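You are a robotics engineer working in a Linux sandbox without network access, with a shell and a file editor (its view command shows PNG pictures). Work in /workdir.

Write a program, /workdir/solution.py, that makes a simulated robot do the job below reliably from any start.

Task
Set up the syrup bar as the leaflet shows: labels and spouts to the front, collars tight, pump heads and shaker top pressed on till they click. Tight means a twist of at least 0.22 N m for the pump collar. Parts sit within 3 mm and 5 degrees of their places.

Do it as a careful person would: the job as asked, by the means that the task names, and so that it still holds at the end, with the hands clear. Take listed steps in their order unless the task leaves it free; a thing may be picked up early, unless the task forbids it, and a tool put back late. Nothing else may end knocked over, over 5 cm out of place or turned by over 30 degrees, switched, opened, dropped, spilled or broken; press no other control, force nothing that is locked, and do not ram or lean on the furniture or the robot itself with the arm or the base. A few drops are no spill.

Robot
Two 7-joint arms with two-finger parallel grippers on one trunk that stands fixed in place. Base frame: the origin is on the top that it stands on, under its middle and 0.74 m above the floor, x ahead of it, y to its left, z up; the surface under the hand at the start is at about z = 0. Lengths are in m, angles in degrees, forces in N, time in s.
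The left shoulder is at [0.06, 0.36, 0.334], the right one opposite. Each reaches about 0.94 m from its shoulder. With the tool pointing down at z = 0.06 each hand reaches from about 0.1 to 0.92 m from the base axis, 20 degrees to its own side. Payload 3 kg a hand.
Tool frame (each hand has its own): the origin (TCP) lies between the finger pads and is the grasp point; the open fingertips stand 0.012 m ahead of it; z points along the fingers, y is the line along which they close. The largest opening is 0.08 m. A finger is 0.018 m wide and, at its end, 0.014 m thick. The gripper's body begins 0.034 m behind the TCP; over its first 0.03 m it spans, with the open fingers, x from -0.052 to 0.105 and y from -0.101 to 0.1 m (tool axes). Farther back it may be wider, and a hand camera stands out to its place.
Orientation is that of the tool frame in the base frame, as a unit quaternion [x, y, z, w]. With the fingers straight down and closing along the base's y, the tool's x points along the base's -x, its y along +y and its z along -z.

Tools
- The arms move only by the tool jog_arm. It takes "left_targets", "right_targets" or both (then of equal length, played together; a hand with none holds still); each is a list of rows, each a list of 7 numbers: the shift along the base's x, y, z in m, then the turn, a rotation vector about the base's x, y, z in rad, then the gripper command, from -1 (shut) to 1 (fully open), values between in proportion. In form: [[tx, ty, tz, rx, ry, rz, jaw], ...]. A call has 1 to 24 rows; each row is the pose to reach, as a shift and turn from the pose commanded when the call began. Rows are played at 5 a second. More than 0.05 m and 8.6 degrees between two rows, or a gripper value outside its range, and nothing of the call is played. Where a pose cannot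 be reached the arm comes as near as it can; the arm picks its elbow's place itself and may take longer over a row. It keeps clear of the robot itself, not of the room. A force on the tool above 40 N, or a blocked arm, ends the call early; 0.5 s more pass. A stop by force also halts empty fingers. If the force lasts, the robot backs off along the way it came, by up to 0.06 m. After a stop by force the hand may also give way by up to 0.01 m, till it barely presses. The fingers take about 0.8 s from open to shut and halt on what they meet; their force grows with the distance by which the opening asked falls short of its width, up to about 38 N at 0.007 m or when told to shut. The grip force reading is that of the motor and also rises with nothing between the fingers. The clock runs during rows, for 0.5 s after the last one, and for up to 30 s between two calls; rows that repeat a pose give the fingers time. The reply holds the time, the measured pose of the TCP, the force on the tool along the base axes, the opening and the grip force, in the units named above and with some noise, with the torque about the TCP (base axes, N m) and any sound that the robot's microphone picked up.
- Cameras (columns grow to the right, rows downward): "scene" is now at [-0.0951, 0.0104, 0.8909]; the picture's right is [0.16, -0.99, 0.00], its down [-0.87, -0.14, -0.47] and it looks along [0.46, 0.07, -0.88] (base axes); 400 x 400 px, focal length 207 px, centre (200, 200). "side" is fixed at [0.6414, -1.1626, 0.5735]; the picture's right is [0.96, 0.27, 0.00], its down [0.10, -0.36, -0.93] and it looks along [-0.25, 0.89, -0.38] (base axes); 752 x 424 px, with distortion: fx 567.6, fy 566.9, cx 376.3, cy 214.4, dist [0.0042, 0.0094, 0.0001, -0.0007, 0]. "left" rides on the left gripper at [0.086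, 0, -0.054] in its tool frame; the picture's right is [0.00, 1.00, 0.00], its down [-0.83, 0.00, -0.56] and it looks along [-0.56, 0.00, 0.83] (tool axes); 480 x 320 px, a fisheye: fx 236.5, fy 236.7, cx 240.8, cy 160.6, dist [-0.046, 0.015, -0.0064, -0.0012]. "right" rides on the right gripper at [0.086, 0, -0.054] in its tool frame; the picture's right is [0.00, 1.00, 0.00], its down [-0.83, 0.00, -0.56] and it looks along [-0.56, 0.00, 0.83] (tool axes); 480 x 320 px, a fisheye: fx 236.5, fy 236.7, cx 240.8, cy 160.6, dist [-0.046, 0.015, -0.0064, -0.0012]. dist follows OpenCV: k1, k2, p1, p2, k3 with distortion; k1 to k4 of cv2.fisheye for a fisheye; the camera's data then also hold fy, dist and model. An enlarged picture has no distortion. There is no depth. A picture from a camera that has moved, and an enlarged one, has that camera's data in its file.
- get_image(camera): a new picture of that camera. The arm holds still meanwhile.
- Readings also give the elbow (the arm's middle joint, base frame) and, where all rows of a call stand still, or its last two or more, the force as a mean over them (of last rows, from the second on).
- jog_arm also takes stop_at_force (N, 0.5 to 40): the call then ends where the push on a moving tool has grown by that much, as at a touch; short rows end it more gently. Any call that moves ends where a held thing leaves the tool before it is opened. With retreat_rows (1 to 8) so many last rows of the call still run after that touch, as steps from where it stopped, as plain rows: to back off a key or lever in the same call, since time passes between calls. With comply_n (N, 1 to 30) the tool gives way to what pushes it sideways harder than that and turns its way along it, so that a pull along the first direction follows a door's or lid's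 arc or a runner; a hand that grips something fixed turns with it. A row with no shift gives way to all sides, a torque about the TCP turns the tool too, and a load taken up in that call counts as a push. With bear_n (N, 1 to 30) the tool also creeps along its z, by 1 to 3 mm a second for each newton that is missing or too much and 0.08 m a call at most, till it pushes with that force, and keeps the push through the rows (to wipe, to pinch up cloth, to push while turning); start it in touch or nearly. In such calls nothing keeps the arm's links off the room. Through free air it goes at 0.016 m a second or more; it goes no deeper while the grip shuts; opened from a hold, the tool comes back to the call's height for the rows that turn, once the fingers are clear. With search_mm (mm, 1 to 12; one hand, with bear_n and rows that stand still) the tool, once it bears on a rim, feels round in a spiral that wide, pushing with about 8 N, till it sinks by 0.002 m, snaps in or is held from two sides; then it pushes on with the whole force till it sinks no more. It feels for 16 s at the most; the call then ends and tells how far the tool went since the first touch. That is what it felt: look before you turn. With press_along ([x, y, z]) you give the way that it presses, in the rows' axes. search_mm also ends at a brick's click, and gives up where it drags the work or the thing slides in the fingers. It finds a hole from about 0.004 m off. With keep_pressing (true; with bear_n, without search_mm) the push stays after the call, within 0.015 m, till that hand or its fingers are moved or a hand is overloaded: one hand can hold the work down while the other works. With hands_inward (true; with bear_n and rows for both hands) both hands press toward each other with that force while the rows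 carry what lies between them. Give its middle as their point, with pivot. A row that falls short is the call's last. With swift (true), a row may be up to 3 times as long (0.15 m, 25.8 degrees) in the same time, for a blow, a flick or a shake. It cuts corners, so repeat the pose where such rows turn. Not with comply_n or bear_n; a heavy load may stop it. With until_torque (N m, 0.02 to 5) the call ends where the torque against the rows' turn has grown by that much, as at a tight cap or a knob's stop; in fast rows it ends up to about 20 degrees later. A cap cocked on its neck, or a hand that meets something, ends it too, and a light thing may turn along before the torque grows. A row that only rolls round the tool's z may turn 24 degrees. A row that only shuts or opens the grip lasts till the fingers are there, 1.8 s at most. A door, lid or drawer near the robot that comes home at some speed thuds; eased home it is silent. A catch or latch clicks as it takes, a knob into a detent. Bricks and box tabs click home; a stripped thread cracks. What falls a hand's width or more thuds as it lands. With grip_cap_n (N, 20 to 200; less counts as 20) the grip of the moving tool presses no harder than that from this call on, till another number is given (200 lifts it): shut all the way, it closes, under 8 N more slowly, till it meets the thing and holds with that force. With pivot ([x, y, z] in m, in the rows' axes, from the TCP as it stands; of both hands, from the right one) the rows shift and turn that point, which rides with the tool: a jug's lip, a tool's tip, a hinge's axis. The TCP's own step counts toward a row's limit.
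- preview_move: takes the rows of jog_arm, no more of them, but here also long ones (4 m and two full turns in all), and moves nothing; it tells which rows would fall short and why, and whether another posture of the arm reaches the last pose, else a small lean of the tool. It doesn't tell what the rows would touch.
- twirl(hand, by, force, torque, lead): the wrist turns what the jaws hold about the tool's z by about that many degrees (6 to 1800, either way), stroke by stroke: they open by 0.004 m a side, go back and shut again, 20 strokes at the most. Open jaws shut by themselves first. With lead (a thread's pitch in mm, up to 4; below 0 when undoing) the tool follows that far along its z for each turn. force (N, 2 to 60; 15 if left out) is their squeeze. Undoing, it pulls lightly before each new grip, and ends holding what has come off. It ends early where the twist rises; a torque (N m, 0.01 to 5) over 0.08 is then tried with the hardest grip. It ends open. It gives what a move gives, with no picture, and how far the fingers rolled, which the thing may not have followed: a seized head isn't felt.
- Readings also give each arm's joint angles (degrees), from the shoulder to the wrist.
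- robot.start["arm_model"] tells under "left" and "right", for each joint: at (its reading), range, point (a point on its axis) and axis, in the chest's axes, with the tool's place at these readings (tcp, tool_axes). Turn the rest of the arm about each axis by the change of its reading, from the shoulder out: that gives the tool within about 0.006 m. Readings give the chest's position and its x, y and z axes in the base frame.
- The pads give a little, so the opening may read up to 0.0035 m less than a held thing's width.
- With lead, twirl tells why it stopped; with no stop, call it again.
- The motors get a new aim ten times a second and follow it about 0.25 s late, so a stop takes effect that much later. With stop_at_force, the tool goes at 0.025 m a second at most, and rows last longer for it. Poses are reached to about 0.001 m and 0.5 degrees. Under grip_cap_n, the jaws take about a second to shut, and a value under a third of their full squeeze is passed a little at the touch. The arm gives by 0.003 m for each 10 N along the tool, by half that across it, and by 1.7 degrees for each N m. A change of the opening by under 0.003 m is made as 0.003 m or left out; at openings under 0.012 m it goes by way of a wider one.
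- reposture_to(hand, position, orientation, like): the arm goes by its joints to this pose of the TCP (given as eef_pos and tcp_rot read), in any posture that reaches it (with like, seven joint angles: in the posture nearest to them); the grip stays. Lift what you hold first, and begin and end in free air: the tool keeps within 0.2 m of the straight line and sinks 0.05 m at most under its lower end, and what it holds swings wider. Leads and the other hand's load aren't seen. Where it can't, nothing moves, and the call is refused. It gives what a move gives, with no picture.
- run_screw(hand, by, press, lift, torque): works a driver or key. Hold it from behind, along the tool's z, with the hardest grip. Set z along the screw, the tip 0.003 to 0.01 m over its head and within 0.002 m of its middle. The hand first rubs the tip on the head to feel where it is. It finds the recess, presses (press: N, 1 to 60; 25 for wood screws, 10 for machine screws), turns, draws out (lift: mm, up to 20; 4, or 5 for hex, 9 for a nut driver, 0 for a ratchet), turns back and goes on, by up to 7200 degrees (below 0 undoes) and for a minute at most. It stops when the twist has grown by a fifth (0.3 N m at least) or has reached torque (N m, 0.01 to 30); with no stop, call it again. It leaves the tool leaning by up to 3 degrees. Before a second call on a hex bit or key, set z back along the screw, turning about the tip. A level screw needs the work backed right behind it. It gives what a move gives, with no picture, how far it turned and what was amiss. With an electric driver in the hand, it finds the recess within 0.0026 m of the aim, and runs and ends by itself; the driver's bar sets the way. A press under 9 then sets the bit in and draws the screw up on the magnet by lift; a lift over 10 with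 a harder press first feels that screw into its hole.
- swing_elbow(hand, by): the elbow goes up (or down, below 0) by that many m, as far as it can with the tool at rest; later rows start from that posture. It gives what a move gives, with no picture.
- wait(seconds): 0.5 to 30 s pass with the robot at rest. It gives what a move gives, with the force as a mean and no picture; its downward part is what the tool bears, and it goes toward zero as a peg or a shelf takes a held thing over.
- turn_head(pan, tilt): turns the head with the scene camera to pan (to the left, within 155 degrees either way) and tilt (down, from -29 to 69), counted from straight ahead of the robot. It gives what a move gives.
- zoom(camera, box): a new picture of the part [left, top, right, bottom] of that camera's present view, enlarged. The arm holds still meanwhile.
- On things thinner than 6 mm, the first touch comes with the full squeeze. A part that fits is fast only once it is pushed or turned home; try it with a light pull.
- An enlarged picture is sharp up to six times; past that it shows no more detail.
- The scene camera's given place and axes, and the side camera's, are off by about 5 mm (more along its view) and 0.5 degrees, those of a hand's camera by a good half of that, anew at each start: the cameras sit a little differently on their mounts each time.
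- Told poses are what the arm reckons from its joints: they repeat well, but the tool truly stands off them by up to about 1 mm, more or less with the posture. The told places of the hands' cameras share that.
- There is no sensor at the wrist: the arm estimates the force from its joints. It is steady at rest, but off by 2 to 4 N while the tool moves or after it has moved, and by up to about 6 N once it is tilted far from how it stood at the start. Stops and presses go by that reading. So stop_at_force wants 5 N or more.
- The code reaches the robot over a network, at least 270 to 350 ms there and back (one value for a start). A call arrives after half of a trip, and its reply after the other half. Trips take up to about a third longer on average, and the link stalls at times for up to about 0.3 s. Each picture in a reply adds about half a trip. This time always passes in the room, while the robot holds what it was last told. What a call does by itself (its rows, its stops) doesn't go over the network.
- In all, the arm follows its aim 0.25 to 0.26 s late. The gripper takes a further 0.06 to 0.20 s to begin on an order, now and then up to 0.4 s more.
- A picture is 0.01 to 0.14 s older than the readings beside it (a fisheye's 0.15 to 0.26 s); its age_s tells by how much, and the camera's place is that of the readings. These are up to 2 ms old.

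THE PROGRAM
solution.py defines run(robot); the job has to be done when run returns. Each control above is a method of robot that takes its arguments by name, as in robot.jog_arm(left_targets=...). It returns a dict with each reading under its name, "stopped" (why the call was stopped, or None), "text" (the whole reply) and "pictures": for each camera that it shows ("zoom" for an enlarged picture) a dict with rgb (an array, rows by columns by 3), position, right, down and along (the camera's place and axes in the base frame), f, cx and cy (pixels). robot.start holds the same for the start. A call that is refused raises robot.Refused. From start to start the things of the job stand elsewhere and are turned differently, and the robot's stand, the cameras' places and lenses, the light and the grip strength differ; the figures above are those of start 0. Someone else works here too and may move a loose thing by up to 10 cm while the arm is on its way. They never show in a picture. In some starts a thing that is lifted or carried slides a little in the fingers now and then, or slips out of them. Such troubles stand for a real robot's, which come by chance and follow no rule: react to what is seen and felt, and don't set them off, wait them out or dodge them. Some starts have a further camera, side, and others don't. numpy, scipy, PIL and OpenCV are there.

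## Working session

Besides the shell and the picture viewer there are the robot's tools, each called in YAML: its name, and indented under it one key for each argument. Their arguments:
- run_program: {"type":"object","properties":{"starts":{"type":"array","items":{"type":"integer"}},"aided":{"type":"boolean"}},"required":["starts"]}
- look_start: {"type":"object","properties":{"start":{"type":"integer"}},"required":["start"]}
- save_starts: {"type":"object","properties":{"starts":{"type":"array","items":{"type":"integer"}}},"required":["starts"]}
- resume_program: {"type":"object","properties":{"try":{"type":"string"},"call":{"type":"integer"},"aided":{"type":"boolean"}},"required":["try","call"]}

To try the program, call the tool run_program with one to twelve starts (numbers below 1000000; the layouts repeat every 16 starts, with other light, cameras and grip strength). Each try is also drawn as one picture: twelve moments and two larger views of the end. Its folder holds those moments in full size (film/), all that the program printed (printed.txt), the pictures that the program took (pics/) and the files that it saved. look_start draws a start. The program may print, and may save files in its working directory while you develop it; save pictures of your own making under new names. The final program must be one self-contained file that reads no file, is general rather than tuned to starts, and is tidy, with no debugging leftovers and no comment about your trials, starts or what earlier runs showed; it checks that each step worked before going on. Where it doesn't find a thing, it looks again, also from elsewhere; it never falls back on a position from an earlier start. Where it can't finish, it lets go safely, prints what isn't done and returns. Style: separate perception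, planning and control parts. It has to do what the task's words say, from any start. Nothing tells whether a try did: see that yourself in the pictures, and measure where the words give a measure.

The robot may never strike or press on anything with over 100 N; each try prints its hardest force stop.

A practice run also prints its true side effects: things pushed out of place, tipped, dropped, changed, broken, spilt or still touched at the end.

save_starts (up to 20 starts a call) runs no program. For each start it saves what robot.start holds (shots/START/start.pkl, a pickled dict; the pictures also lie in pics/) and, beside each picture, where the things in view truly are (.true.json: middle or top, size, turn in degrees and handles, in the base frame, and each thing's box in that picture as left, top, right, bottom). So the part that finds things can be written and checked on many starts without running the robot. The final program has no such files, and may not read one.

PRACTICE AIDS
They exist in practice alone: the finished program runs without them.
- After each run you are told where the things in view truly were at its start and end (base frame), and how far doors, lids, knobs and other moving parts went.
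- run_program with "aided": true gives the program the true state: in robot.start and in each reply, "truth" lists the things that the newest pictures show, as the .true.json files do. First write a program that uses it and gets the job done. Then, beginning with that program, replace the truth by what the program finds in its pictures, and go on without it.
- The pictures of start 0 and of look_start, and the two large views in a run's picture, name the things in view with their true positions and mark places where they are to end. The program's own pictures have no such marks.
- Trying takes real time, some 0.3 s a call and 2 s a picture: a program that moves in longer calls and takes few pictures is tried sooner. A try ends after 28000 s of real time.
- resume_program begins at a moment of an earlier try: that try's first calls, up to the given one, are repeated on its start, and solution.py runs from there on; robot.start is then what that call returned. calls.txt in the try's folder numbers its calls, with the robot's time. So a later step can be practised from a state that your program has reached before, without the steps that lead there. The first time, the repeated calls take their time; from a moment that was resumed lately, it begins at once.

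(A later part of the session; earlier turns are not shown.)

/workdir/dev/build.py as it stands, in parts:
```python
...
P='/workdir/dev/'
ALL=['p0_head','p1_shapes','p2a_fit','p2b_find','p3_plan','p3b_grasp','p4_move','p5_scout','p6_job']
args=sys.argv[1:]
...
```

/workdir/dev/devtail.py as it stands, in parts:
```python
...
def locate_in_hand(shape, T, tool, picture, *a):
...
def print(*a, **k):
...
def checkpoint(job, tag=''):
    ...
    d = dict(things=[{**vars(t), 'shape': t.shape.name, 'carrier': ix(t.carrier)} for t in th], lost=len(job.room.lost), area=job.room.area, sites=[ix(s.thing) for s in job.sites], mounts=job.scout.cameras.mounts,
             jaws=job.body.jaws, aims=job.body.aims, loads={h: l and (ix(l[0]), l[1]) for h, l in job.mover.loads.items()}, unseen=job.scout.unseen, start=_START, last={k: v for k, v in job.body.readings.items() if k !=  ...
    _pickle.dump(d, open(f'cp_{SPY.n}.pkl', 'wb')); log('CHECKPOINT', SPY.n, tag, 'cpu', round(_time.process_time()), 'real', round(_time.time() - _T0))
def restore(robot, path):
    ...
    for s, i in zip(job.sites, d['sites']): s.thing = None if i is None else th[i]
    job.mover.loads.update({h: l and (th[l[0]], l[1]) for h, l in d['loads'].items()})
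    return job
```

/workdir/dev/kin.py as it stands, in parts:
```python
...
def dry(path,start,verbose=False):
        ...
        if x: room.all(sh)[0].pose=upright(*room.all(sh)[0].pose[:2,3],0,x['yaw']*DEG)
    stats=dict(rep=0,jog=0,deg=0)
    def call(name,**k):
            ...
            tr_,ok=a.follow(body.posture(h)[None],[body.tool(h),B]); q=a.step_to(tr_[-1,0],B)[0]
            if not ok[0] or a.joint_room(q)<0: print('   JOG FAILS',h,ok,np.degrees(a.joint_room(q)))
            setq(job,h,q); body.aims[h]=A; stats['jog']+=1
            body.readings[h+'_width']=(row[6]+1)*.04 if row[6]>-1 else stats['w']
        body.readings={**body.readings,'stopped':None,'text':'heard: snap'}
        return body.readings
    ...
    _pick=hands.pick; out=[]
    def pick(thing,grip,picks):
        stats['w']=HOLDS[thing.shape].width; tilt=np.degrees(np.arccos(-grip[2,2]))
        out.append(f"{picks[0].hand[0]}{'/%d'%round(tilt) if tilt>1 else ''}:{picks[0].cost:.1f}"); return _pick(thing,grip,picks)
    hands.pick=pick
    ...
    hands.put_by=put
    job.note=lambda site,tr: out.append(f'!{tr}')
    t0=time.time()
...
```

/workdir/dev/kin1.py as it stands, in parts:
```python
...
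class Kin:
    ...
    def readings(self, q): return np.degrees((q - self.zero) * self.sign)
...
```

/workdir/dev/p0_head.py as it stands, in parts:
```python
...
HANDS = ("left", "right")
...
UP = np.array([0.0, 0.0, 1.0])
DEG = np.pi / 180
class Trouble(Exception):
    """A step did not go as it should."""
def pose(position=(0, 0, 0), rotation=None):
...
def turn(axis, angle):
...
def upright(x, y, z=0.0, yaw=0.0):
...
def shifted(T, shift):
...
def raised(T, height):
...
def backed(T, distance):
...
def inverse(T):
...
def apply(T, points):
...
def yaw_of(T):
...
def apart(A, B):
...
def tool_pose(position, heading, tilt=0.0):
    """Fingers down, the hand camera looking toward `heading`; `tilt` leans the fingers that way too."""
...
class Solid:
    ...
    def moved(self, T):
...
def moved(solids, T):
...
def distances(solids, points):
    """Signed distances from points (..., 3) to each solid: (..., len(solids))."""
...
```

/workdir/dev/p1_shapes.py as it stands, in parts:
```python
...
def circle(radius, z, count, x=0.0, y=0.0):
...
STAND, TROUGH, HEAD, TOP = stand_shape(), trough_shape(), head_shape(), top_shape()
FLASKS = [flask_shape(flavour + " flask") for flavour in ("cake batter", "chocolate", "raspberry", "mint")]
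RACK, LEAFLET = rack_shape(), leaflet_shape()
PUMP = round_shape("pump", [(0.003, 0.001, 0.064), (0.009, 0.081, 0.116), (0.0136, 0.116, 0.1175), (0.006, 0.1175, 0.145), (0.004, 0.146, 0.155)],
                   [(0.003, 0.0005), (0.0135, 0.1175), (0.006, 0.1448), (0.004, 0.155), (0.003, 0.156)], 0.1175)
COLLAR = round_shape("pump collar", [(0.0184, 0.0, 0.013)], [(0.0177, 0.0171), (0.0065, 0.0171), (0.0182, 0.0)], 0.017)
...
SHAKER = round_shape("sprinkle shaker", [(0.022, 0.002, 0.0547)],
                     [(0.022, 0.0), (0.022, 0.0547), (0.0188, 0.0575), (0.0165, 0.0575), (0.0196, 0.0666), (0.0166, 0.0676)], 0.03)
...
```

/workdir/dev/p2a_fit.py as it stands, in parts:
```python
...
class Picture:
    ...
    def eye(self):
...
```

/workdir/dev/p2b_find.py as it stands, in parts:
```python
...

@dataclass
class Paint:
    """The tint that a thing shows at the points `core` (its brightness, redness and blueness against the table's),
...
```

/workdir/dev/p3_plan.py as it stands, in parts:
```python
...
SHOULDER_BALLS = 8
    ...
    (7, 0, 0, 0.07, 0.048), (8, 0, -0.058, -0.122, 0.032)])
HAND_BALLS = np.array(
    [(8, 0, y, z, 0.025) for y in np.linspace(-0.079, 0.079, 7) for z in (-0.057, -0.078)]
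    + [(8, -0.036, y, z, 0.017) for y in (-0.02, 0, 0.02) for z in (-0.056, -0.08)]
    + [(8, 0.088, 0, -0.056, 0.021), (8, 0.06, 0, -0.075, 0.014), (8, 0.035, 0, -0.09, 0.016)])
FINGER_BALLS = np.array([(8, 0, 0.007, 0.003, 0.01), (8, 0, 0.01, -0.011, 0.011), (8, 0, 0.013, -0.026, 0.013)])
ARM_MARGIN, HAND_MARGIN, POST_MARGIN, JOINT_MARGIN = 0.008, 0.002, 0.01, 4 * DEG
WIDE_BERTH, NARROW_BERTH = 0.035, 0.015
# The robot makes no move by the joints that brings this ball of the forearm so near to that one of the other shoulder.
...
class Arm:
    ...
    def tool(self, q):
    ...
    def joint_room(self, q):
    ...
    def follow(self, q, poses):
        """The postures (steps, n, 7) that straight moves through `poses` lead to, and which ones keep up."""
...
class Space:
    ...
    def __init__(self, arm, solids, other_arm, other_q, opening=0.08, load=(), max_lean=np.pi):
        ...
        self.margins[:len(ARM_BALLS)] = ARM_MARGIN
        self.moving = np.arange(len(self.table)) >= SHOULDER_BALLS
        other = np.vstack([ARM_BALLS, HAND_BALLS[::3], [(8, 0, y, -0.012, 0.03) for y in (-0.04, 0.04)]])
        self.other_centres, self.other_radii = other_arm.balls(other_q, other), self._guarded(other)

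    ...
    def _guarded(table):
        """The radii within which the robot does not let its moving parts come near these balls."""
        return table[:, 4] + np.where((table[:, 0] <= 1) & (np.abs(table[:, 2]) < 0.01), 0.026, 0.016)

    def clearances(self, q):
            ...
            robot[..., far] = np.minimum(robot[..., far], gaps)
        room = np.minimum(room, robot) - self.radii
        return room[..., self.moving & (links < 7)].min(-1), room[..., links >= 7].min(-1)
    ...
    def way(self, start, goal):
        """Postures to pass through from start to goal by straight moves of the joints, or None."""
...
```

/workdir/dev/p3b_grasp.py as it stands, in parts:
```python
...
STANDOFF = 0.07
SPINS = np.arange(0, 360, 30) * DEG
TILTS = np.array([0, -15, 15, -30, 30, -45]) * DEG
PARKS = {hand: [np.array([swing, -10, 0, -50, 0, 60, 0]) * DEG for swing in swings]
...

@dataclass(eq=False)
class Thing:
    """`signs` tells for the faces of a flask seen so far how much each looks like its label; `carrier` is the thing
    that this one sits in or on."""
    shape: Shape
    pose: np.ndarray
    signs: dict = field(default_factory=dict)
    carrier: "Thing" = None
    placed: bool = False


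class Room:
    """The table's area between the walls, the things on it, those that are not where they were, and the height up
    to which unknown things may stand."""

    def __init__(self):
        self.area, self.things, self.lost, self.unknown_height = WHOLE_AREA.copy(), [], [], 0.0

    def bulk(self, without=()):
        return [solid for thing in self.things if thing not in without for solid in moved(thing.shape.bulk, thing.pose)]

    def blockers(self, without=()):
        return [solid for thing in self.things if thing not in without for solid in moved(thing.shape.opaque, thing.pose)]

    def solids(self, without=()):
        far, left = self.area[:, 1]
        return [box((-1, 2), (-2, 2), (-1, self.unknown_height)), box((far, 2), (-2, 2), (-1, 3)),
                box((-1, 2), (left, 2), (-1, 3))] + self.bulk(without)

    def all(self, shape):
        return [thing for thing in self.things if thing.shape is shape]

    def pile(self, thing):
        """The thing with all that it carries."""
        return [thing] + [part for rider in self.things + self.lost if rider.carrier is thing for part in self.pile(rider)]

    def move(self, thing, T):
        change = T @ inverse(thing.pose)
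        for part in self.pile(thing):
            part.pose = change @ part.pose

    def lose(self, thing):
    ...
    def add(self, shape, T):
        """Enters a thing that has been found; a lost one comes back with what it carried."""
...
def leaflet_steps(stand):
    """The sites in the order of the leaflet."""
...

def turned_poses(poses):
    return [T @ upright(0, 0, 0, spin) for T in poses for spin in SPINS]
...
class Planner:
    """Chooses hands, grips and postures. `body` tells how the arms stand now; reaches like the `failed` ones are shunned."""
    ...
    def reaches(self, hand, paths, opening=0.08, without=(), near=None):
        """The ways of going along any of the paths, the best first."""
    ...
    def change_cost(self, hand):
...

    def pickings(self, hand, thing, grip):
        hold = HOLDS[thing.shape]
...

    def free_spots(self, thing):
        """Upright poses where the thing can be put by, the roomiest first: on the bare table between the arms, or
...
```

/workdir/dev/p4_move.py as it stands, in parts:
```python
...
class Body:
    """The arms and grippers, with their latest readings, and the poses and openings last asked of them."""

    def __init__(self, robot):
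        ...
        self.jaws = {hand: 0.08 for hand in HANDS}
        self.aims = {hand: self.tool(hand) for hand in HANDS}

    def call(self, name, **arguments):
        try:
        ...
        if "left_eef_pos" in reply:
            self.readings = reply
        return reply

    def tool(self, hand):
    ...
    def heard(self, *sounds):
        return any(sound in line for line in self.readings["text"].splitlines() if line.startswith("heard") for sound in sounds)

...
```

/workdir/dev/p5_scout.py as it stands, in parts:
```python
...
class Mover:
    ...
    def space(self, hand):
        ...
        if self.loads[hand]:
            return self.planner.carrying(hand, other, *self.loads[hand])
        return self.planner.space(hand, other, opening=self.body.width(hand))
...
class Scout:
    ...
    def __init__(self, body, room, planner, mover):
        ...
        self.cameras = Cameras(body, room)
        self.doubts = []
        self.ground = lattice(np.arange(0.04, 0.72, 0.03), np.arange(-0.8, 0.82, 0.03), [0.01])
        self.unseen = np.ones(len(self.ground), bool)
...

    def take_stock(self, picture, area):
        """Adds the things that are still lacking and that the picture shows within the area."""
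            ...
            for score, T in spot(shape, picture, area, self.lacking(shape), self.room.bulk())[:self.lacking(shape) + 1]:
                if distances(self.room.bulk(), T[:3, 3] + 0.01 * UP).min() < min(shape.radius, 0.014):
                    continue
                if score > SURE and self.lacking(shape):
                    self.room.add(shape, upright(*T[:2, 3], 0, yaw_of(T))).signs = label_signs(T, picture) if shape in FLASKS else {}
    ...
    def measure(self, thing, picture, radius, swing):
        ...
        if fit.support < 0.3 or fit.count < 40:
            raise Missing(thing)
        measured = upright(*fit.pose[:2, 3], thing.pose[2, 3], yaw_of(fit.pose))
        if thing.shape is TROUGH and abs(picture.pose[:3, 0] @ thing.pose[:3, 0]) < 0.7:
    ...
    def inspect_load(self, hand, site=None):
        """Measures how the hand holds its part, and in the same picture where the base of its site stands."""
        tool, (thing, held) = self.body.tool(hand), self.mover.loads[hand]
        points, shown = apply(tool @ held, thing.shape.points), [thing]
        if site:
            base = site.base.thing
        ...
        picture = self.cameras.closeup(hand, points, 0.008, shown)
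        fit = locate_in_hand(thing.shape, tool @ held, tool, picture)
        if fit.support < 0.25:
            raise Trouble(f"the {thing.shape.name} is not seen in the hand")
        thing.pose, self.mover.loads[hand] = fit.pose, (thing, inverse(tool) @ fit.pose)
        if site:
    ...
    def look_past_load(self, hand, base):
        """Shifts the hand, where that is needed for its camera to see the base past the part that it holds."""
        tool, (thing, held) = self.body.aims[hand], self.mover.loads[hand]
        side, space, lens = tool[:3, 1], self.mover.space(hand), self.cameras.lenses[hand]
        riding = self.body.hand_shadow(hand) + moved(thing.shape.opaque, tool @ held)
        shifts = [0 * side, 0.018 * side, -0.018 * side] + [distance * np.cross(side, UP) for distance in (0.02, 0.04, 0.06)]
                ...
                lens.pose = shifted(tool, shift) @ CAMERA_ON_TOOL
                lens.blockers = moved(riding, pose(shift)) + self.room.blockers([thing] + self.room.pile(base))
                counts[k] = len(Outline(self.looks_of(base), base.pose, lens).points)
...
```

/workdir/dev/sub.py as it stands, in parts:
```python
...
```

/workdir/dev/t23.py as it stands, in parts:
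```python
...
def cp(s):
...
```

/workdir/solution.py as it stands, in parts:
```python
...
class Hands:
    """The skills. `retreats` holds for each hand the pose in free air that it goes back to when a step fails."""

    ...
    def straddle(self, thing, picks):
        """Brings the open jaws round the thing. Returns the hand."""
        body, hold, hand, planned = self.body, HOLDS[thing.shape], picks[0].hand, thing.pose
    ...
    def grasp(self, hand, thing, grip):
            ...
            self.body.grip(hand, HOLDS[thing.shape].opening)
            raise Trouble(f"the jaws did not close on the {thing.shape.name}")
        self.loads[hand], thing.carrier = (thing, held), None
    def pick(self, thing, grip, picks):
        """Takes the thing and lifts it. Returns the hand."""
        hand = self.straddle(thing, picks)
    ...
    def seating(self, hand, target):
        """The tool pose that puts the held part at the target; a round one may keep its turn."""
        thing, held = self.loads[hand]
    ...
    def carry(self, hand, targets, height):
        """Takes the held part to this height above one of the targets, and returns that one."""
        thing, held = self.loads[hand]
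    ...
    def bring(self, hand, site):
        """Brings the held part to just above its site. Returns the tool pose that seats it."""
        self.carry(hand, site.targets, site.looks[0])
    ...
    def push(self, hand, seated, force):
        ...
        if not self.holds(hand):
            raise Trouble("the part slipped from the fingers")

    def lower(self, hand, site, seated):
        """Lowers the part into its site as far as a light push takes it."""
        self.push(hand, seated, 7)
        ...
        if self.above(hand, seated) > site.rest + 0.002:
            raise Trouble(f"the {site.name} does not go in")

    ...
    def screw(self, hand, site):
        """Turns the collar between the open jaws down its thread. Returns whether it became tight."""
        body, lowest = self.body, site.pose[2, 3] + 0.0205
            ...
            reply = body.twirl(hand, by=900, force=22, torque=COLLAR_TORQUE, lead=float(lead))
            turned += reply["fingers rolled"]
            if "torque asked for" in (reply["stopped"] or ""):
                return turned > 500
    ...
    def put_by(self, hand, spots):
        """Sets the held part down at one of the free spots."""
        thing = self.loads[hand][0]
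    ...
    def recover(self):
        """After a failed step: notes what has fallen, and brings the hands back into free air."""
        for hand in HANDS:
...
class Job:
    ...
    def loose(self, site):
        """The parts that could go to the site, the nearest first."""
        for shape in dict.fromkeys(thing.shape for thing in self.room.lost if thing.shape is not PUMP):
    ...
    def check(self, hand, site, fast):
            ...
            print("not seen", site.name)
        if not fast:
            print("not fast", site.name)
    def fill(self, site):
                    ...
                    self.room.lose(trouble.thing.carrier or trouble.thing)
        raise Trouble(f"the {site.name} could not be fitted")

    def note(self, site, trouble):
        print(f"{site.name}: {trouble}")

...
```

```bash
cd /workdir; cp -r dev dev_bak3
python3 - <<'E'
exec(open('/workdir/dev/sub.py').read())
sub('p3_plan',
("""        self.moving = np.arange(len(self.table)) >= SHOULDER_BALLS
""","""        self.moving = np.arange(len(self.table)) >= SHOULDER_BALLS
        self.camera_berth = CAMERA_BERTH * (self.table == CAMERA_BALL).all(1)
"""),
("room = np.minimum(room, robot) - self.radii","room = np.minimum(room, robot - self.camera_berth) - self.radii"),
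("0.026, 0.016)","0.024, 0.016)"),
("HAND_BALLS = np.array(\n","CAMERA_BALL = (8, 0.088, 0, -0.056, 0.021)\nHAND_BALLS = np.array(\n"),
("+ [(8, 0.088, 0, -0.056, 0.021), (8, 0.06","+ [CAMERA_BALL, (8, 0.06"),
("WIDE_BERTH, NARROW_BERTH = 0.035, 0.015","WIDE_BERTH, NARROW_BERTH, CAMERA_BERTH = 0.035, 0.015, 0.006"))
sub('p3b_grasp',
("TILTS = np.array([0, -15, 15, -30, 30, -45]) * DEG","TILTS = tuple(np.radians([0, -15, 15, -30, 27, -45]))"),
(("@dataclass\nclass Hold:","def turned_poses"),'''@dataclass(eq=False)
class Hold:
    """How a shape is gripped. The fingertips reach down to `floor` in its frame, at the place `at`, where it is `width`
    wide; leaning fingers may stay `short` of that place. The hand may have any of the `headings` and `tilts` on it, and
    it is the same after any of the turns `spins`. It is clear of its old place after rising by `lift`, and may lean
    by `max_lean` on its way."""
    floor: float
    width: float
    opening: float
    headings: tuple = (0.0,)
    spins: tuple = tuple(SPINS)
    tilts: tuple = TILTS
    at: tuple = (0.0, 0.0)
    short: float = 0.0
    lift: float = 0.04
    max_lean: float = 50 * DEG

    @property
    def round(self):
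        return len(self.spins) > 2

    def fits(self, width):
        """Whether jaws that are shut down to this width hold the thing."""
        return max(self.width / 2, self.width - 0.005) < width < self.width + 0.004

    def grips(self, tilt):
        """Poses of the tool in the thing's frame."""
        height = self.floor + 0.012 * np.cos(tilt) + 0.009 * abs(np.sin(tilt))
        return [upright(*self.at, height, heading) @ tool_pose((-self.short * np.sign(tilt), 0, 0), 0, tilt) for heading in self.headings]


HOLDS = {
    TROUGH: Hold(0.008, 0.0015, 0.018, (0.0, np.pi), (0.0, np.pi), at=(0.0, -0.0192), lift=0.06),
    PUMP: Hold(0.1195, 0.012, 0.03, lift=0.14),
    COLLAR: Hold(0.003, 0.0368, 0.054, tilts=(0.0,)),
    HEAD: Hold(0.002, 0.028, 0.046, tuple(np.radians([90, -90, 70, 110, -70, -110, 55, 125, -55, -125])), (0.0,)),
    SHAKER: Hold(0.032, 0.044, 0.062, max_lean=12 * DEG),
    TOP: Hold(0.002, 0.0464, 0.064),
    **{flask: Hold(0.116, 0.028, 0.05, tuple(SPINS), (0.0,), lift=0.06, max_lean=10 * DEG) for flask in FLASKS}}

# Holds for things that stand close to the robot's body or to other things. All but the trough's serve only to put them by.
MAKESHIFTS = {
    TROUGH: [replace(HOLDS[TROUGH], at=(x, -0.0192)) for x in (-0.05, 0.05)],
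    COLLAR: [replace(HOLDS[COLLAR], tilts=TILTS[1:]), replace(HOLDS[COLLAR], floor=0.0015, tilts=TILTS[4:], short=0.009)],
    HEAD: [Hold(0.006, 0.008, 0.03, HOLDS[HEAD].headings[:2], (0.0,), at=(0.0, -0.049))],
    TOP: [replace(HOLDS[TOP], tilts=TILTS[4:], short=0.008)]}


@dataclass
class Load:
    """A thing in a hand, with its pose `held` in the tool's frame."""
    thing: Thing
    hold: Hold
    held: np.ndarray

    @property
    def grip(self):
        return inverse(self.held)

    def balls(self):
        """Balls on the tool that cover the thing."""
        rows = []
        for solid in moved(self.thing.shape.bulk, self.held):
            half = np.add(solid.half, (solid.radius, solid.radius, 0))
            axis = half.argmax()
            radius = max(0.008, solid.radius if solid.radius and axis == 2 else np.linalg.norm(np.delete(half, axis)))
            end = max(0.0, half[axis] - 0.6 * radius)
            rows += [(8, *apply(solid.frame, along * np.eye(3)[axis]), radius) for along in np.linspace(-end, end, int(1.5 * end / radius) + 2)]
        return np.array(rows)


'''),
(("    def pickings(self","    def free_spots"),'''    def pickings(self, hand, load):
        grasps = [load.thing.pose @ upright(0, 0, 0, spin) @ load.grip for spin in load.hold.spins]
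        return self.reaches(hand, [[backed(T, STANDOFF), T, raised(T, load.hold.lift)] for T in grasps], load.hold.opening)

    def placings(self, hand, load, targets, height, near=None):
        grasps = [target @ load.grip for target in targets]
        without = [load.thing] + (self.room.all(PUMP) if load.thing.shape is COLLAR else [])
        return self.reaches(hand, [[raised(T, height), T, backed(T, STANDOFF)] for T in grasps], load.hold.opening, without, near)

    def carrying(self, hand, other_posture, load):
        return self.space(hand, other_posture, [load.thing], opening=load.hold.width, load=load.balls(), max_lean=load.hold.max_lean)

    def connects(self, load, picking, placing):
        lifted = self.body.arms[picking.hand].follow(picking.posture[None], picking.path)[0][-1, 0]
        return self.carrying(picking.hand, placing.park, load).way(lifted, placing.posture) is not None

    def choices(self, thing, holds):
        """(handicap, hand, load) for each way of holding the thing, the most natural first."""
        found = []
        for hold in holds:
            for tilt in hold.tilts:
                for rank, grip in enumerate(hold.grips(tilt)):
                    awkwardness = 4 * abs(tilt) + 0.2 * (rank // 2) * (thing.shape is HEAD) + 1.5 * (hold.at != holds[0].at or hold.short > 0)
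                    found += [(awkwardness + self.change_cost(hand), hand, Load(thing, hold, inverse(grip))) for hand in HANDS]
        return sorted(found, key=lambda choice: choice[0])

    def transfer(self, thing, holds, targets, height, limit=np.inf):
        """The best (load, pickings) that cost less than `limit` for taking the thing to one of the target poses, or None."""
        best = None
        for handicap, hand, load in self.choices(thing, holds):
            picks = self.pickings(hand, load) if handicap + 1 < limit else []
            if picks and handicap + picks[0].cost < limit:
                for place in self.placings(hand, load, targets, height, picks[0].posture)[:3]:
                    cost = handicap + picks[0].cost + place.cost
                    if cost < limit and self.connects(load, picks[0], place):
                        best, limit = (load, picks), cost
        return best

    def within_reach(self, thing, holds):
        return any(self.pickings(hand, load) for _, hand, load in self.choices(thing, holds))

'''))
sub('p5_scout',
("self.planner.carrying(hand, other, *self.loads[hand])","self.planner.carrying(hand, other, self.loads[hand])"),
("""        tool, (thing, held) = self.body.tool(hand), self.mover.loads[hand]
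        points, shown = apply(tool @ held, thing.shape.points), [thing]
""","""        tool, load = self.body.tool(hand), self.mover.loads[hand]
        thing = load.thing
        points, shown = apply(tool @ load.held, thing.shape.points), [thing]
"""),
("locate_in_hand(thing.shape, tool @ held, tool, picture)","locate_in_hand(thing.shape, tool @ load.held, tool, picture)"),
("thing.pose, self.mover.loads[hand] = fit.pose, (thing, inverse(tool) @ fit.pose)","thing.pose, load.held = fit.pose, inverse(tool) @ fit.pose"),
("        tool, (thing, held) = self.body.aims[hand], self.mover.loads[hand]\n","        tool, load = self.body.aims[hand], self.mover.loads[hand]\n"),
("moved(thing.shape.opaque, tool @ held)","moved(load.thing.shape.opaque, tool @ load.held)"),
("self.room.blockers([thing] + self.room.pile(base))","self.room.blockers([load.thing] + self.room.pile(base))"),
("""                if distances(self.room.bulk(), T[:3, 3] + 0.01 * UP).min() < min(shape.radius, 0.014):
                    continue
""","""                if not self.room.has_room_for(shape, T) or self.is_ruled_out(shape, T, picture):
                    continue
"""),
("    def take_stock(self","""    def is_ruled_out(self, shape, T, picture):
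        \"\"\"A sighting from afar does not count where a close look has shown that no such thing is there.\"\"\"
        return picture.camera == "scene" and any(shape is other and apart(T, place) < 0.01 for other, place in self.vacant)

    def take_stock(self"""),
("        self.doubts = []\n","        self.doubts, self.vacant = [], []\n"),
("""            raise Missing(thing)
""","""            self.vacant.append((thing.shape, thing.pose))
            raise Missing(thing)
"""))
sub('p3b_grasp',("    def pile(self","""    def has_room_for(self, shape, T):
        return ((apply(T, shape.points)[:, :2] < self.area[:, 1] - 0.005).all()
                and distances(self.bulk(), T[:3, 3] + 0.01 * UP).min() > min(shape.radius, 0.014))

    def pile(self"""))
E
cat > dev/p6_job.py <<'E'


# ======================================================================================================
# Control, part 3: handling the parts
# ======================================================================================================

THREAD_TRAVEL, THREAD_PITCH_MM, COLLAR_TORQUE = 0.0065, 3.3, 0.4


class Hands:
    """The skills. `retreats` holds for each hand the pose in free air that it goes back to when a step fails."""

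    def __init__(self, body, room, planner, mover, scout):
        self.body, self.room, self.planner, self.mover, self.scout = body, room, planner, mover, scout
        self.loads, self.retreats = mover.loads, {}

    def straddle(self, load, picks):
        """Brings the open jaws round the thing. Returns the hand."""
        body, thing, hand, planned = self.body, load.thing, picks[0].hand, load.thing.pose
        if thing.shape is TROUGH:
            self.scout.look_across(thing, hand)
        reach = self.mover.go(picks)
        body.grip(hand, load.hold.opening)

        def grasp():
            if load.hold.round:
                return shifted(reach.path[1], thing.pose[:3, 3] - planned[:3, 3])
            return thing.pose @ inverse(planned) @ reach.path[1]

        self.scout.inspect(hand, thing)
        self.retreats[hand] = backed(grasp(), STANDOFF)
        self.planner.failed.append(reach)
        body.glide(hand, backed(grasp(), STANDOFF - 0.02))
        body.glide(hand, grasp(), stop_at_force=10)
        self.scout.inspect(hand, thing, 0.003, 2 * DEG)
        body.settle(hand, grasp(), 0.0006)
        if np.linalg.norm(body.tool(hand)[:3, 3] - grasp()[:3, 3]) > 0.003:
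            raise Trouble(f"the hand does not get near enough to the {thing.shape.name}")
        self.planner.failed.pop()
        return hand

    def grasp(self, hand, load):
        thing = load.thing
        held = inverse(self.body.tool(hand)) @ thing.pose
        if thing.shape is TROUGH and held[:3, 0] @ load.held[:3, 0] < 0:
            held = held @ upright(0, 0, 0, np.pi)
        self.body.grip(hand, 0.0)
        if not load.hold.fits(self.body.width(hand)):
            self.body.grip(hand, load.hold.opening)
            raise Trouble(f"the jaws did not close on the {thing.shape.name}")
        self.loads[hand], thing.carrier = replace(load, held=held), None

    def pick(self, load, picks):
        """Takes the thing and lifts it. Returns the hand."""
        hand = self.straddle(load, picks)
        self.grasp(hand, load)
        self.retreats[hand] = raised(self.body.aims[hand], load.hold.lift)
        self.body.glide(hand, self.retreats[hand], 0.015)
        del self.retreats[hand]
        self.check_hold(hand)
        return hand

    def holds(self, hand):
        return bool(self.loads[hand]) and self.loads[hand].hold.fits(self.body.width(hand))

    def check_hold(self, hand):
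        if not self.holds(hand):
            raise Trouble("the part slipped from the fingers")

    def seating(self, hand, target):
        """The tool pose that puts the held part at the target; a round one may keep its turn."""
        load = self.loads[hand]
        if load.hold.round:
            target = upright(*target[:3, 3], yaw_of(self.body.tool(hand) @ load.held))
        return target @ load.grip

    def carry(self, hand, targets, height):
        """Takes the held part to this height above one of the targets, and returns that one."""
        reach = self.mover.go(self.planner.placings(hand, self.loads[hand], targets, height))
        self.retreats[hand] = reach.path[0]
        self.check_hold(hand)
        return reach.path[1] @ self.loads[hand].held

    def bring(self, hand, site):
        """Brings the held part to just above its site. Returns the tool pose that seats it."""
        self.carry(hand, site.targets, site.looks[0])
        if site.base.shape is not STAND:
            self.scout.look_past_load(hand, site.base.thing)
        for height, lower in zip(site.looks, site.looks[1:] + (site.entry + 0.003,)):
            self.scout.inspect_load(hand, site)
            seated = self.seating(hand, site.pose)
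            self.body.glide(hand, raised(seated, height))
            self.retreats[hand] = raised(seated, site.looks[0])
            self.body.glide(hand, raised(seated, lower), stop_at_force=8)
        self.body.settle(hand, raised(seated, lower), 0.0004, 0.2 * DEG if site.shape is TROUGH else 0.6 * DEG)
        return seated

    def above(self, hand, T):
        return self.body.tool(hand)[2, 3] - T[2, 3]

    def push(self, hand, seated, force):
        self.body.push_down(hand, self.above(hand, seated), force)
        self.check_hold(hand)

    def lower(self, hand, site, seated):
        """Lowers the part into its site as far as a light push takes it."""
        self.push(hand, seated, 7)
        if self.above(hand, seated) > site.rest + 0.0015:
            self.push(hand, seated, 11)
        if self.above(hand, seated) > (site.rest + site.entry) / 2:
            self.body.feel_for_hole(hand)
        if self.above(hand, seated) > site.rest + 0.002:
            raise Trouble(f"the {site.name} does not go in")

    def press(self, hand, seated):
        """Presses the held part down till it clicks. Returns whether it did."""
        for force in (22, 32, 38):
            if not self.body.heard("snap", "click"):
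                self.push(hand, seated, force)
        return self.body.heard("snap", "click")

    def screw(self, hand, site):
        """Turns the collar between the open jaws down its thread. Returns whether it became tight."""
        body, lowest = self.body, site.pose[2, 3] + 0.0205
        body.glide(hand, raised(body.aims[hand], lowest + THREAD_TRAVEL + 0.0015 - body.tool(hand)[2, 3]), stop_at_force=8)
        turned = 0
        for _ in range(3):
            lead = np.clip((body.tool(hand)[2, 3] - lowest) * 400, 0.2, THREAD_PITCH_MM)
            reply = body.twirl(hand, by=900, force=22, torque=COLLAR_TORQUE, lead=float(lead))
            turned += reply["fingers rolled"]
            if "torque asked for" in (reply["stopped"] or ""):
                return turned > 500
        return False

    def let_go(self, hand, opening=None):
        load = self.loads[hand]
        T = self.body.tool(hand) @ load.held
        self.body.grip(hand, opening or load.hold.opening)
        self.loads[hand], self.retreats[hand] = None, backed(self.body.tool(hand), STANDOFF)
        load.thing.pose = upright(*T[:3, 3], yaw_of(T))

    def withdraw(self, hand):
        if hand in self.retreats:
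            self.body.glide(hand, self.retreats.pop(hand))

    def put_by(self, hand, spots):
        """Sets the held part down at one of the free spots."""
        thing, height = self.loads[hand].thing, self.loads[hand].hold.lift
        target = self.carry(hand, turned_poses(spots), height)
        self.scout.inspect_load(hand)
        seated = self.seating(hand, upright(*target[:3, 3], yaw_of(target)))
        self.body.glide(hand, raised(seated, height))
        self.body.glide(hand, raised(seated, 0.012), stop_at_force=8)
        self.push(hand, seated, 7)
        self.let_go(hand)
        thing.pose[2, 3], thing.carrier = target[2, 3], self.room.all(RACK)[0] if thing.shape is PUMP else None
        self.withdraw(hand)

    def recover(self):
        """After a failed step: notes what has fallen, and brings the hands back into free air."""
        for hand in HANDS:
            if self.loads[hand] and not self.holds(hand):
                thing, self.loads[hand] = self.loads[hand].thing, None
                thing.pose = upright(*self.body.tool(hand)[:2, 3])
                self.room.lose(thing)
            if hand in self.retreats:
                self.body.move(hand, self.retreats.pop(hand))


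# ======================================================================================================
# Control, part 4: the job
# ======================================================================================================

ATTEMPTS, EASY = 8, 8.5


class Job:
    def __init__(self, robot):
        self.body, self.room = Body(robot), Room()
        self.planner = Planner(self.body, self.room)
        self.mover = Mover(self.body, self.planner)
        self.scout = Scout(self.body, self.room, self.planner, self.mover)
        self.hands = Hands(self.body, self.room, self.planner, self.mover, self.scout)
        self.sites = []

    def loose(self, site):
        """The parts that could go to the site, the nearest first."""
        for shape in dict.fromkeys(thing.shape for thing in self.room.lost if thing.shape is not PUMP):
            if self.scout.lacking(shape):
                self.scout.find(shape)
        if all(thing.placed for thing in self.room.all(site.shape)):
            self.scout.find(RACK if site.shape is PUMP else site.shape)
        return sorted((thing for thing in self.room.all(site.shape) if not thing.placed), key=lambda thing: apart(thing.pose, site.pose))

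    def fetch(self, site):
        """Picks up a part for the site, by way of a free spot where no one grip serves well. Returns the hand."""
        holds = [HOLDS[site.shape]] + (MAKESHIFTS[TROUGH] if site.shape is TROUGH else [])
        for limit in (np.inf if site.shape in (TROUGH, PUMP) else EASY, np.inf, np.inf):
            things = self.loose(site)
            if site.shape in FLASKS:
                self.scout.read_label(things[0])
            for thing in things:
                plan = self.planner.transfer(thing, holds, site.targets, site.looks[0], limit)
                if plan:
                    return self.hands.pick(*plan)
            if not any(self.relay(thing) for thing in things) and limit == np.inf:
                break
        raise Trouble(f"the {site.shape.name} is out of reach")

    def relay(self, thing):
        """Takes the thing to a free spot. Returns whether there is a way to do so."""
        holds = [HOLDS[thing.shape]] + MAKESHIFTS.get(thing.shape, [])
        for spot in self.planner.free_spots(thing)[:5] if self.planner.within_reach(thing, holds) else ():
            plan = self.planner.transfer(thing, holds, turned_poses([spot]), HOLDS[thing.shape].lift)
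            if plan:
                self.hands.put_by(self.hands.pick(*plan), [spot])
                return True
        return False

    def mount(self, site):
        hands = self.hands
        hand = next((hand for hand in HANDS if hands.loads[hand]), None) or self.fetch(site)
        thing = hands.loads[hand].thing
        seated = hands.bring(hand, site)
        self.body.sounds.clear()
        hands.lower(hand, site, seated)
        fast = hands.press(hand, seated) if site.shape in (HEAD, TOP) else True
        hands.let_go(hand, 0.046 if site.shape is COLLAR else None)
        site.thing, thing.carrier, thing.placed = thing, site.base.thing, True
        thing.pose = upright(*site.pose[:3, 3], yaw_of(thing.pose))
        if site.shape is COLLAR:
            fast = hands.screw(hand, site)
            hands.retreats[hand] = backed(self.body.tool(hand), STANDOFF)
        hands.withdraw(hand)
        self.check(hand, site, fast)

    def check(self, hand, site, fast):
        try:
            self.scout.inspect(hand, site.thing, 0.005)
        except Missing:
            print("not seen", site.name)
        if not fast:
            print("not fast", site.name)

    def fill(self, site):
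        for attempt in range(ATTEMPTS):
            try:
                return self.mount(site)
            except Trouble as trouble:
                self.note(site, trouble)
                self.hands.recover()
                if isinstance(trouble, Missing) and not trouble.thing.placed and trouble.thing.shape is not STAND:
                    self.room.lose(trouble.thing.carrier or trouble.thing)
        raise Trouble(f"the {site.name} could not be fitted")

    def note(self, site, trouble):
        print(f"{site.name}: {trouble}")


def run(robot):
    job = Job(robot)
    job.sites = leaflet_steps(job.scout.explore())
    for site in job.sites:
        job.fill(site)
    job.mover.park_both()
E
python3 - <<'E'
exec(open('/workdir/dev/sub.py').read())
sub('p4_move',("""        self.aims = {hand: self.tool(hand) for hand in HANDS}
""","""        self.aims = {hand: self.tool(hand) for hand in HANDS}
        self.sounds = []
"""),("""            self.readings = reply
""","""            self.readings = reply
        self.sounds += [line for line in reply["text"].splitlines() if line.startswith("heard")]
"""),("""for line in self.readings["text"].splitlines() if line.startswith("heard") for sound in sounds)""","for line in self.sounds for sound in sounds)"),
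("with their latest readings, and the poses and openings last asked of them.","with their latest readings, the poses and openings last asked of them, and what was heard."))
sub('kin',("""    def pick(thing,grip,picks):
        stats['w']=HOLDS[thing.shape].width; tilt=np.degrees(np.arccos(-grip[2,2]))
        out.append(f"{picks[0].hand[0]}{'/%d'%round(tilt) if tilt>1 else ''}:{picks[0].cost:.1f}"); return _pick(thing,grip,picks)""","""    def pick(load,picks):
        stats['w']=load.hold.width; tilt=np.degrees(np.arcsin(np.clip(load.grip[2,0],-1,1)))*-1
        out.append(f"{picks[0].hand[0]}{'/%d'%round(tilt) if abs(tilt)>1 else ''}{'S' if load.hold.short or load.hold.at!=HOLDS[load.thing.shape].at else ''}:{picks[0].cost:.1f}"); return _pick(load,picks)"""),
("print('   JOG FAILS',h,ok,np.degrees(a.joint_room(q)))","print('   JOG FAILS',h,ok,[f.name for f in __import__('traceback').extract_stack()][-6:-2],np.degrees(body.posture(h)).round(),np.degrees(q).round(),row)"),
("""        body.readings={**body.readings,'stopped':None,'text':'heard: snap'}""","""        body.readings={**body.readings,'stopped':None}; body.sounds.append('snap')"""),
("job.note=lambda site,tr: out.append(f'!{tr}')","job.note=lambda site,tr: out.append(f'!{tr}'); globals()['ATTEMPTS']=2"),
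("    stats=dict(","""    if start==6: room.all(TROUGH)[0].pose=upright(.174,-.002,0,54*DEG)
    stats=dict("""))
sub('devtail',("l and (ix(l[0]), l[1]) for h","l and (ix(l.thing), vars(l.hold), l.held) for h"),("l and (th[l[0]], l[1]) for h","l and Load(th[l[0]], Hold(**l[1]), l[2]) for h"))
sub('offjob',("l and (th[l[0]], l[1]) for h","l and Load(th[l[0]], Hold(**l[1]), l[2]) for h"))
E
export OMP_NUM_THREADS=1 OPENBLAS_NUM_THREADS=1; (python3 dev/kin.py 0 2 6 9 11 13 4 > v/k1.txt 2>&1 &  python3 dev/kin.py 1 7 3 8 10 12 5 > v/k2.txt 2>&1 &) ; sleep 560; cat v/k1.txt v/k2.txt | cut -c1-700
```

```text
   JOG FAILS left [False] ['pick', 'pick', 'glide', 'move'] [  88.  -19.  -62. -164.  -13.  142.   46.] [  79.  -31.  -52. -162.  -19.  128.   53.] [ 0.    0.    0.06  0.    0.    0.   -1.  ]
0 cpu 103 {'rep': 106, 'jog': 231, 'deg': 4485} |dr r:1.4 |ca l:1.3 |ch r:1.3 |ra l/-15:2.7 |mi r/15:1.7 |pu r:1.6 |pu r:1.7 |pu r:1.7 |pu r:1.7 |co l:2.0 |co l:2.0 |co l/27:1.9 by l:2.2 |co l/27:2.6 by l:2.2 |he r:2.2 |he r/15:1.9 |he r/-15:2.1 |he r/-15:4.7 |sp l/-30:1.7 |sh l/27:2.2
2 cpu 136 {'rep': 95, 'jog': 232, 'deg': 4318} |dr r:1.5 |ca l:1.2 |ch l/-15:1.8 |ra l:1.1 |mi l/-15:1.6 |pu l/-15:1.5 |pu l:1.8 |pu l:1.9 |pu l/15:1.5 |co l:2.1 |co l:1.9 |co l:1.9 |co l:1.9 |he l/-15:2.1 |he l/15:2.0 |he r/-30:5.2 by l:2.2 |he l/-45S:5.3 by l:2.3 |sp l/-30:1.7 |sh l/-30:1.6
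6 cpu 96 {'rep': 94, 'jog': 219, 'deg': 4368} |dr r/-15:1.4 |ca r:1.1 |ch l:1.1 |ra l:1.0 |mi l:1.1 |pu l/15:1.6 |pu r/-15:1.4 |pu r:1.7 |pu r:1.6 |co l:4.4 |co l:4.5 |co l:5.6 |co r/-45:1.9 by r:2.4 |he r:2.1 |he r:2.9 |he l/-15:1.8 |he l/27:2.3 |sp l/27:2.5 |sh l/15:2.3
9 cpu 113 {'rep': 96, 'jog': 220, 'deg': 4528} |dr r/-15:1.5 |ca r/27:1.7 |ch r:1.3 |ra l:1.3 |mi r:1.2 |pu r:1.8 |pu r:1.9 |pu r:2.1 |pu r/-15:1.3 |co l:3.9 |co l:4.6 |co r:5.4 |co l/15:1.8 by l:2.1 |he r:2.2 (19s) |he r:2.2 |he l:2.6 |he l/15:2.1 |sp l/15:2.4 |sh l/15:2.3
   JOG FAILS left [False] ['pick', 'pick', 'straddle', 'settle'] [-72.  84. -16. -28.  17. 111. -20.] [-73.  82. -12. -32.  13. 113. -20.] [-0.    -0.001 -0.    -0.     0.    -0.     0.35 ]
   JOG FAILS left [False] ['pick', 'pick', 'straddle', 'settle'] [-75.  84.  -8. -27.   9. 111. -18.] [-75.  79.  -4. -37.   4. 116. -18.] [ 0.001 -0.001 -0.     0.    -0.     0.001  0.35 ]
   JOG FAILS left [False] ['pick', 'pick', 'straddle', 'settle'] [-72.  84. -16. -28.  17. 111.  70.] [-73.  82. -12. -32.  13. 113.  70.] [-0.    -0.001 -0.    -0.     0.    -0.     0.35 ]
   JOG FAILS left [False] ['pick', 'pick', 'straddle', 'settle'] [-75.  84.  -8. -27.   9. 111.  72.] [-75.  79.  -4. -37.   4. 116.  72.] [ 0.001 -0.001 -0.     0.    -0.     0.001  0.35 ]
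1 cpu 69 {'rep': 59, 'jog': 156, 'deg': 2199} |dr l:1.7 |ca r/15:2.2 |ch r:1.7 |ra r:1.1 |mi r/-15:1.1 |pu r:1.8 |pu r:1.7 |pu r:1.7 |pu r/-15:1.3 |co r:2.3 |co l/27:3.3 by l:2.4 |co l:7.1 !the hand does not get near enough to the pump collar l:7.2 !the hand does not get near enough to the pump collar FAIL the collar of the raspberry flask could not be fitted [[0.242, -0.419], [0.17, -0.524]]
7 cpu 108 {'rep': 90, 'jog': 211, 'deg': 3890} |dr l/-30S:4.6 |ca l/-15:1.0 |ch r:1.2 |ra r/15:2.8 |mi l/-15:2.0 |pu l/-15:1.4 |pu l/-15:1.5 |pu l:1.8 |pu l/15:1.5 |co l:1.9 |co l:1.9 |co l:2.4 |co l:2.1 |he r/15:2.1 |he r:2.4 |he l:2.7 |he l/-30:2.0 |sp l/15:2.0 |sh l/-30:1.9
   JOG FAILS left [False] ['pick', 'pick', 'glide', 'move'] [   1.  -10.  -33. -166.  -14.  157.   71.] [  -2.  -23.  -30. -165.  -19.  143.   74.] [ 0.    0.    0.06  0.    0.    0.   -1.  ]
3 cpu 106 {'rep': 87, 'jog': 199, 'deg': 3753} |dr l:1.5 |ca l:2.7 |ch l:1.2 |ra l:1.1 |mi l/-15:1.5 |pu r/-30:1.2 |pu r/-15:1.3 |pu r/-15:1.3 |pu r:1.6 |co l:5.8 |co r:2.8 |co r/-45:2.8 by l:2.1 |co r/-45:1.5 by r:2.4 |he r/-15:5.3 |he r:2.2 |he r/-15:2.2 |he !the pump head is out of reach !the pump head is out of reach FAIL the head of the mint flask could not be fitted [[0.404, -0.428]]
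8 cpu 122 {'rep': 74, 'jog': 180, 'deg': 2908} |dr r:1.5 |ca l/-45:3.1 |ch l/-15:1.7 |ra l:1.0 |mi l:1.5 |pu l/-15:1.6 |pu l:1.7 |pu l:1.8 |pu l:1.9 |co l:2.7 |co l:1.9 |co l:2.4 |co l:3.7 |he l/-45:2.8 |he l/-30:2.1 (23s) |he l:2.3 |he !the pump head is out of reach !the pump head is out of reach FAIL the head of the mint flask could not be fitted [[0.349, -0.174]]
10 cpu 124 {'rep': 101, 'jog': 229, 'deg': 4795} |dr r:1.5 |ca l:1.2 |ch r/15:1.7 |ra l/-30:2.8 |mi l:2.1 |pu l:2.1 |pu l/15:1.5 |pu l/15:1.6 |pu r:2.1 |co l:2.0 |co l:1.9 |co l:2.9 |co l/27S:1.9 by l:1.9 |he r/15:2.9 |he r:2.8 |he l:2.2 |he l/-45:3.2 by l:2.6 |sp l/-30:1.7 |sh l/15:1.9
```

```bash
cd /workdir; export OMP_NUM_THREADS=1 OPENBLAS_NUM_THREADS=1; cat v/k1.txt v/k2.txt | grep -E "^(11|13|4|12|5) " | cut -c1-700; cat > dev/t26.py <<'E'
exec(open('/workdir/dev/t23.py').read().split("if __name__")[0])
import cv2
ims=[]
for s in range(14):
    job=restore(cp(s)); room=job.room; rack=room.all(RACK)[0]
    print(s,[ (t.shape.name.split()[-1],(inverse(rack.pose)@t.pose)[:2,3].round(3).tolist(),round(np.degrees(yaw_of(inverse(rack.pose)@t.pose))) if t.shape is HEAD else '') for t in room.things if t.shape not in (RACK,PUMP) and distances(moved(RACK.bulk,rack.pose),t.pose[:3,3]+.01*UP).min()<.075])
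    if s in (3,8):
        im=np.full((400,800,3),255,np.uint8); px=lambda p:(int(400-p[1]*500),int(400-p[0]*500))
        for t in room.things:
            for p in apply(t.pose,t.shape.points): cv2.circle(im,px(p),1,(0,0,0) if t.shape is not HEAD else (0,0,255))
        for a in job.body.arms.values(): cv2.circle(im,px(a.base[:2,3]),45,(255,0,0))
        ims.append(im)
cv2.imwrite('v/a.png',np.hstack(ims))
E
python3 dev/t26.py
```

```text
0 []
1 [('collar', [-0.154, 0.067], '')]
2 []
3 [('collar', [-0.074, 0.093], ''), ('head', [0.049, 0.082], -94)]
4 []
5 [('collar', [-0.126, 0.081], '')]
6 [('head', [0.116, 0.079], -126)]
7 [('head', [0.101, 0.106], -142)]
8 [('head', [-0.0, 0.081], -98), ('head', [0.091, 0.092], -76)]
9 [('collar', [-0.139, 0.087], '')]
10 []
11 [('head', [0.146, 0.084], -105)]
12 []
13 [('head', [0.116, 0.084], -120)]
```

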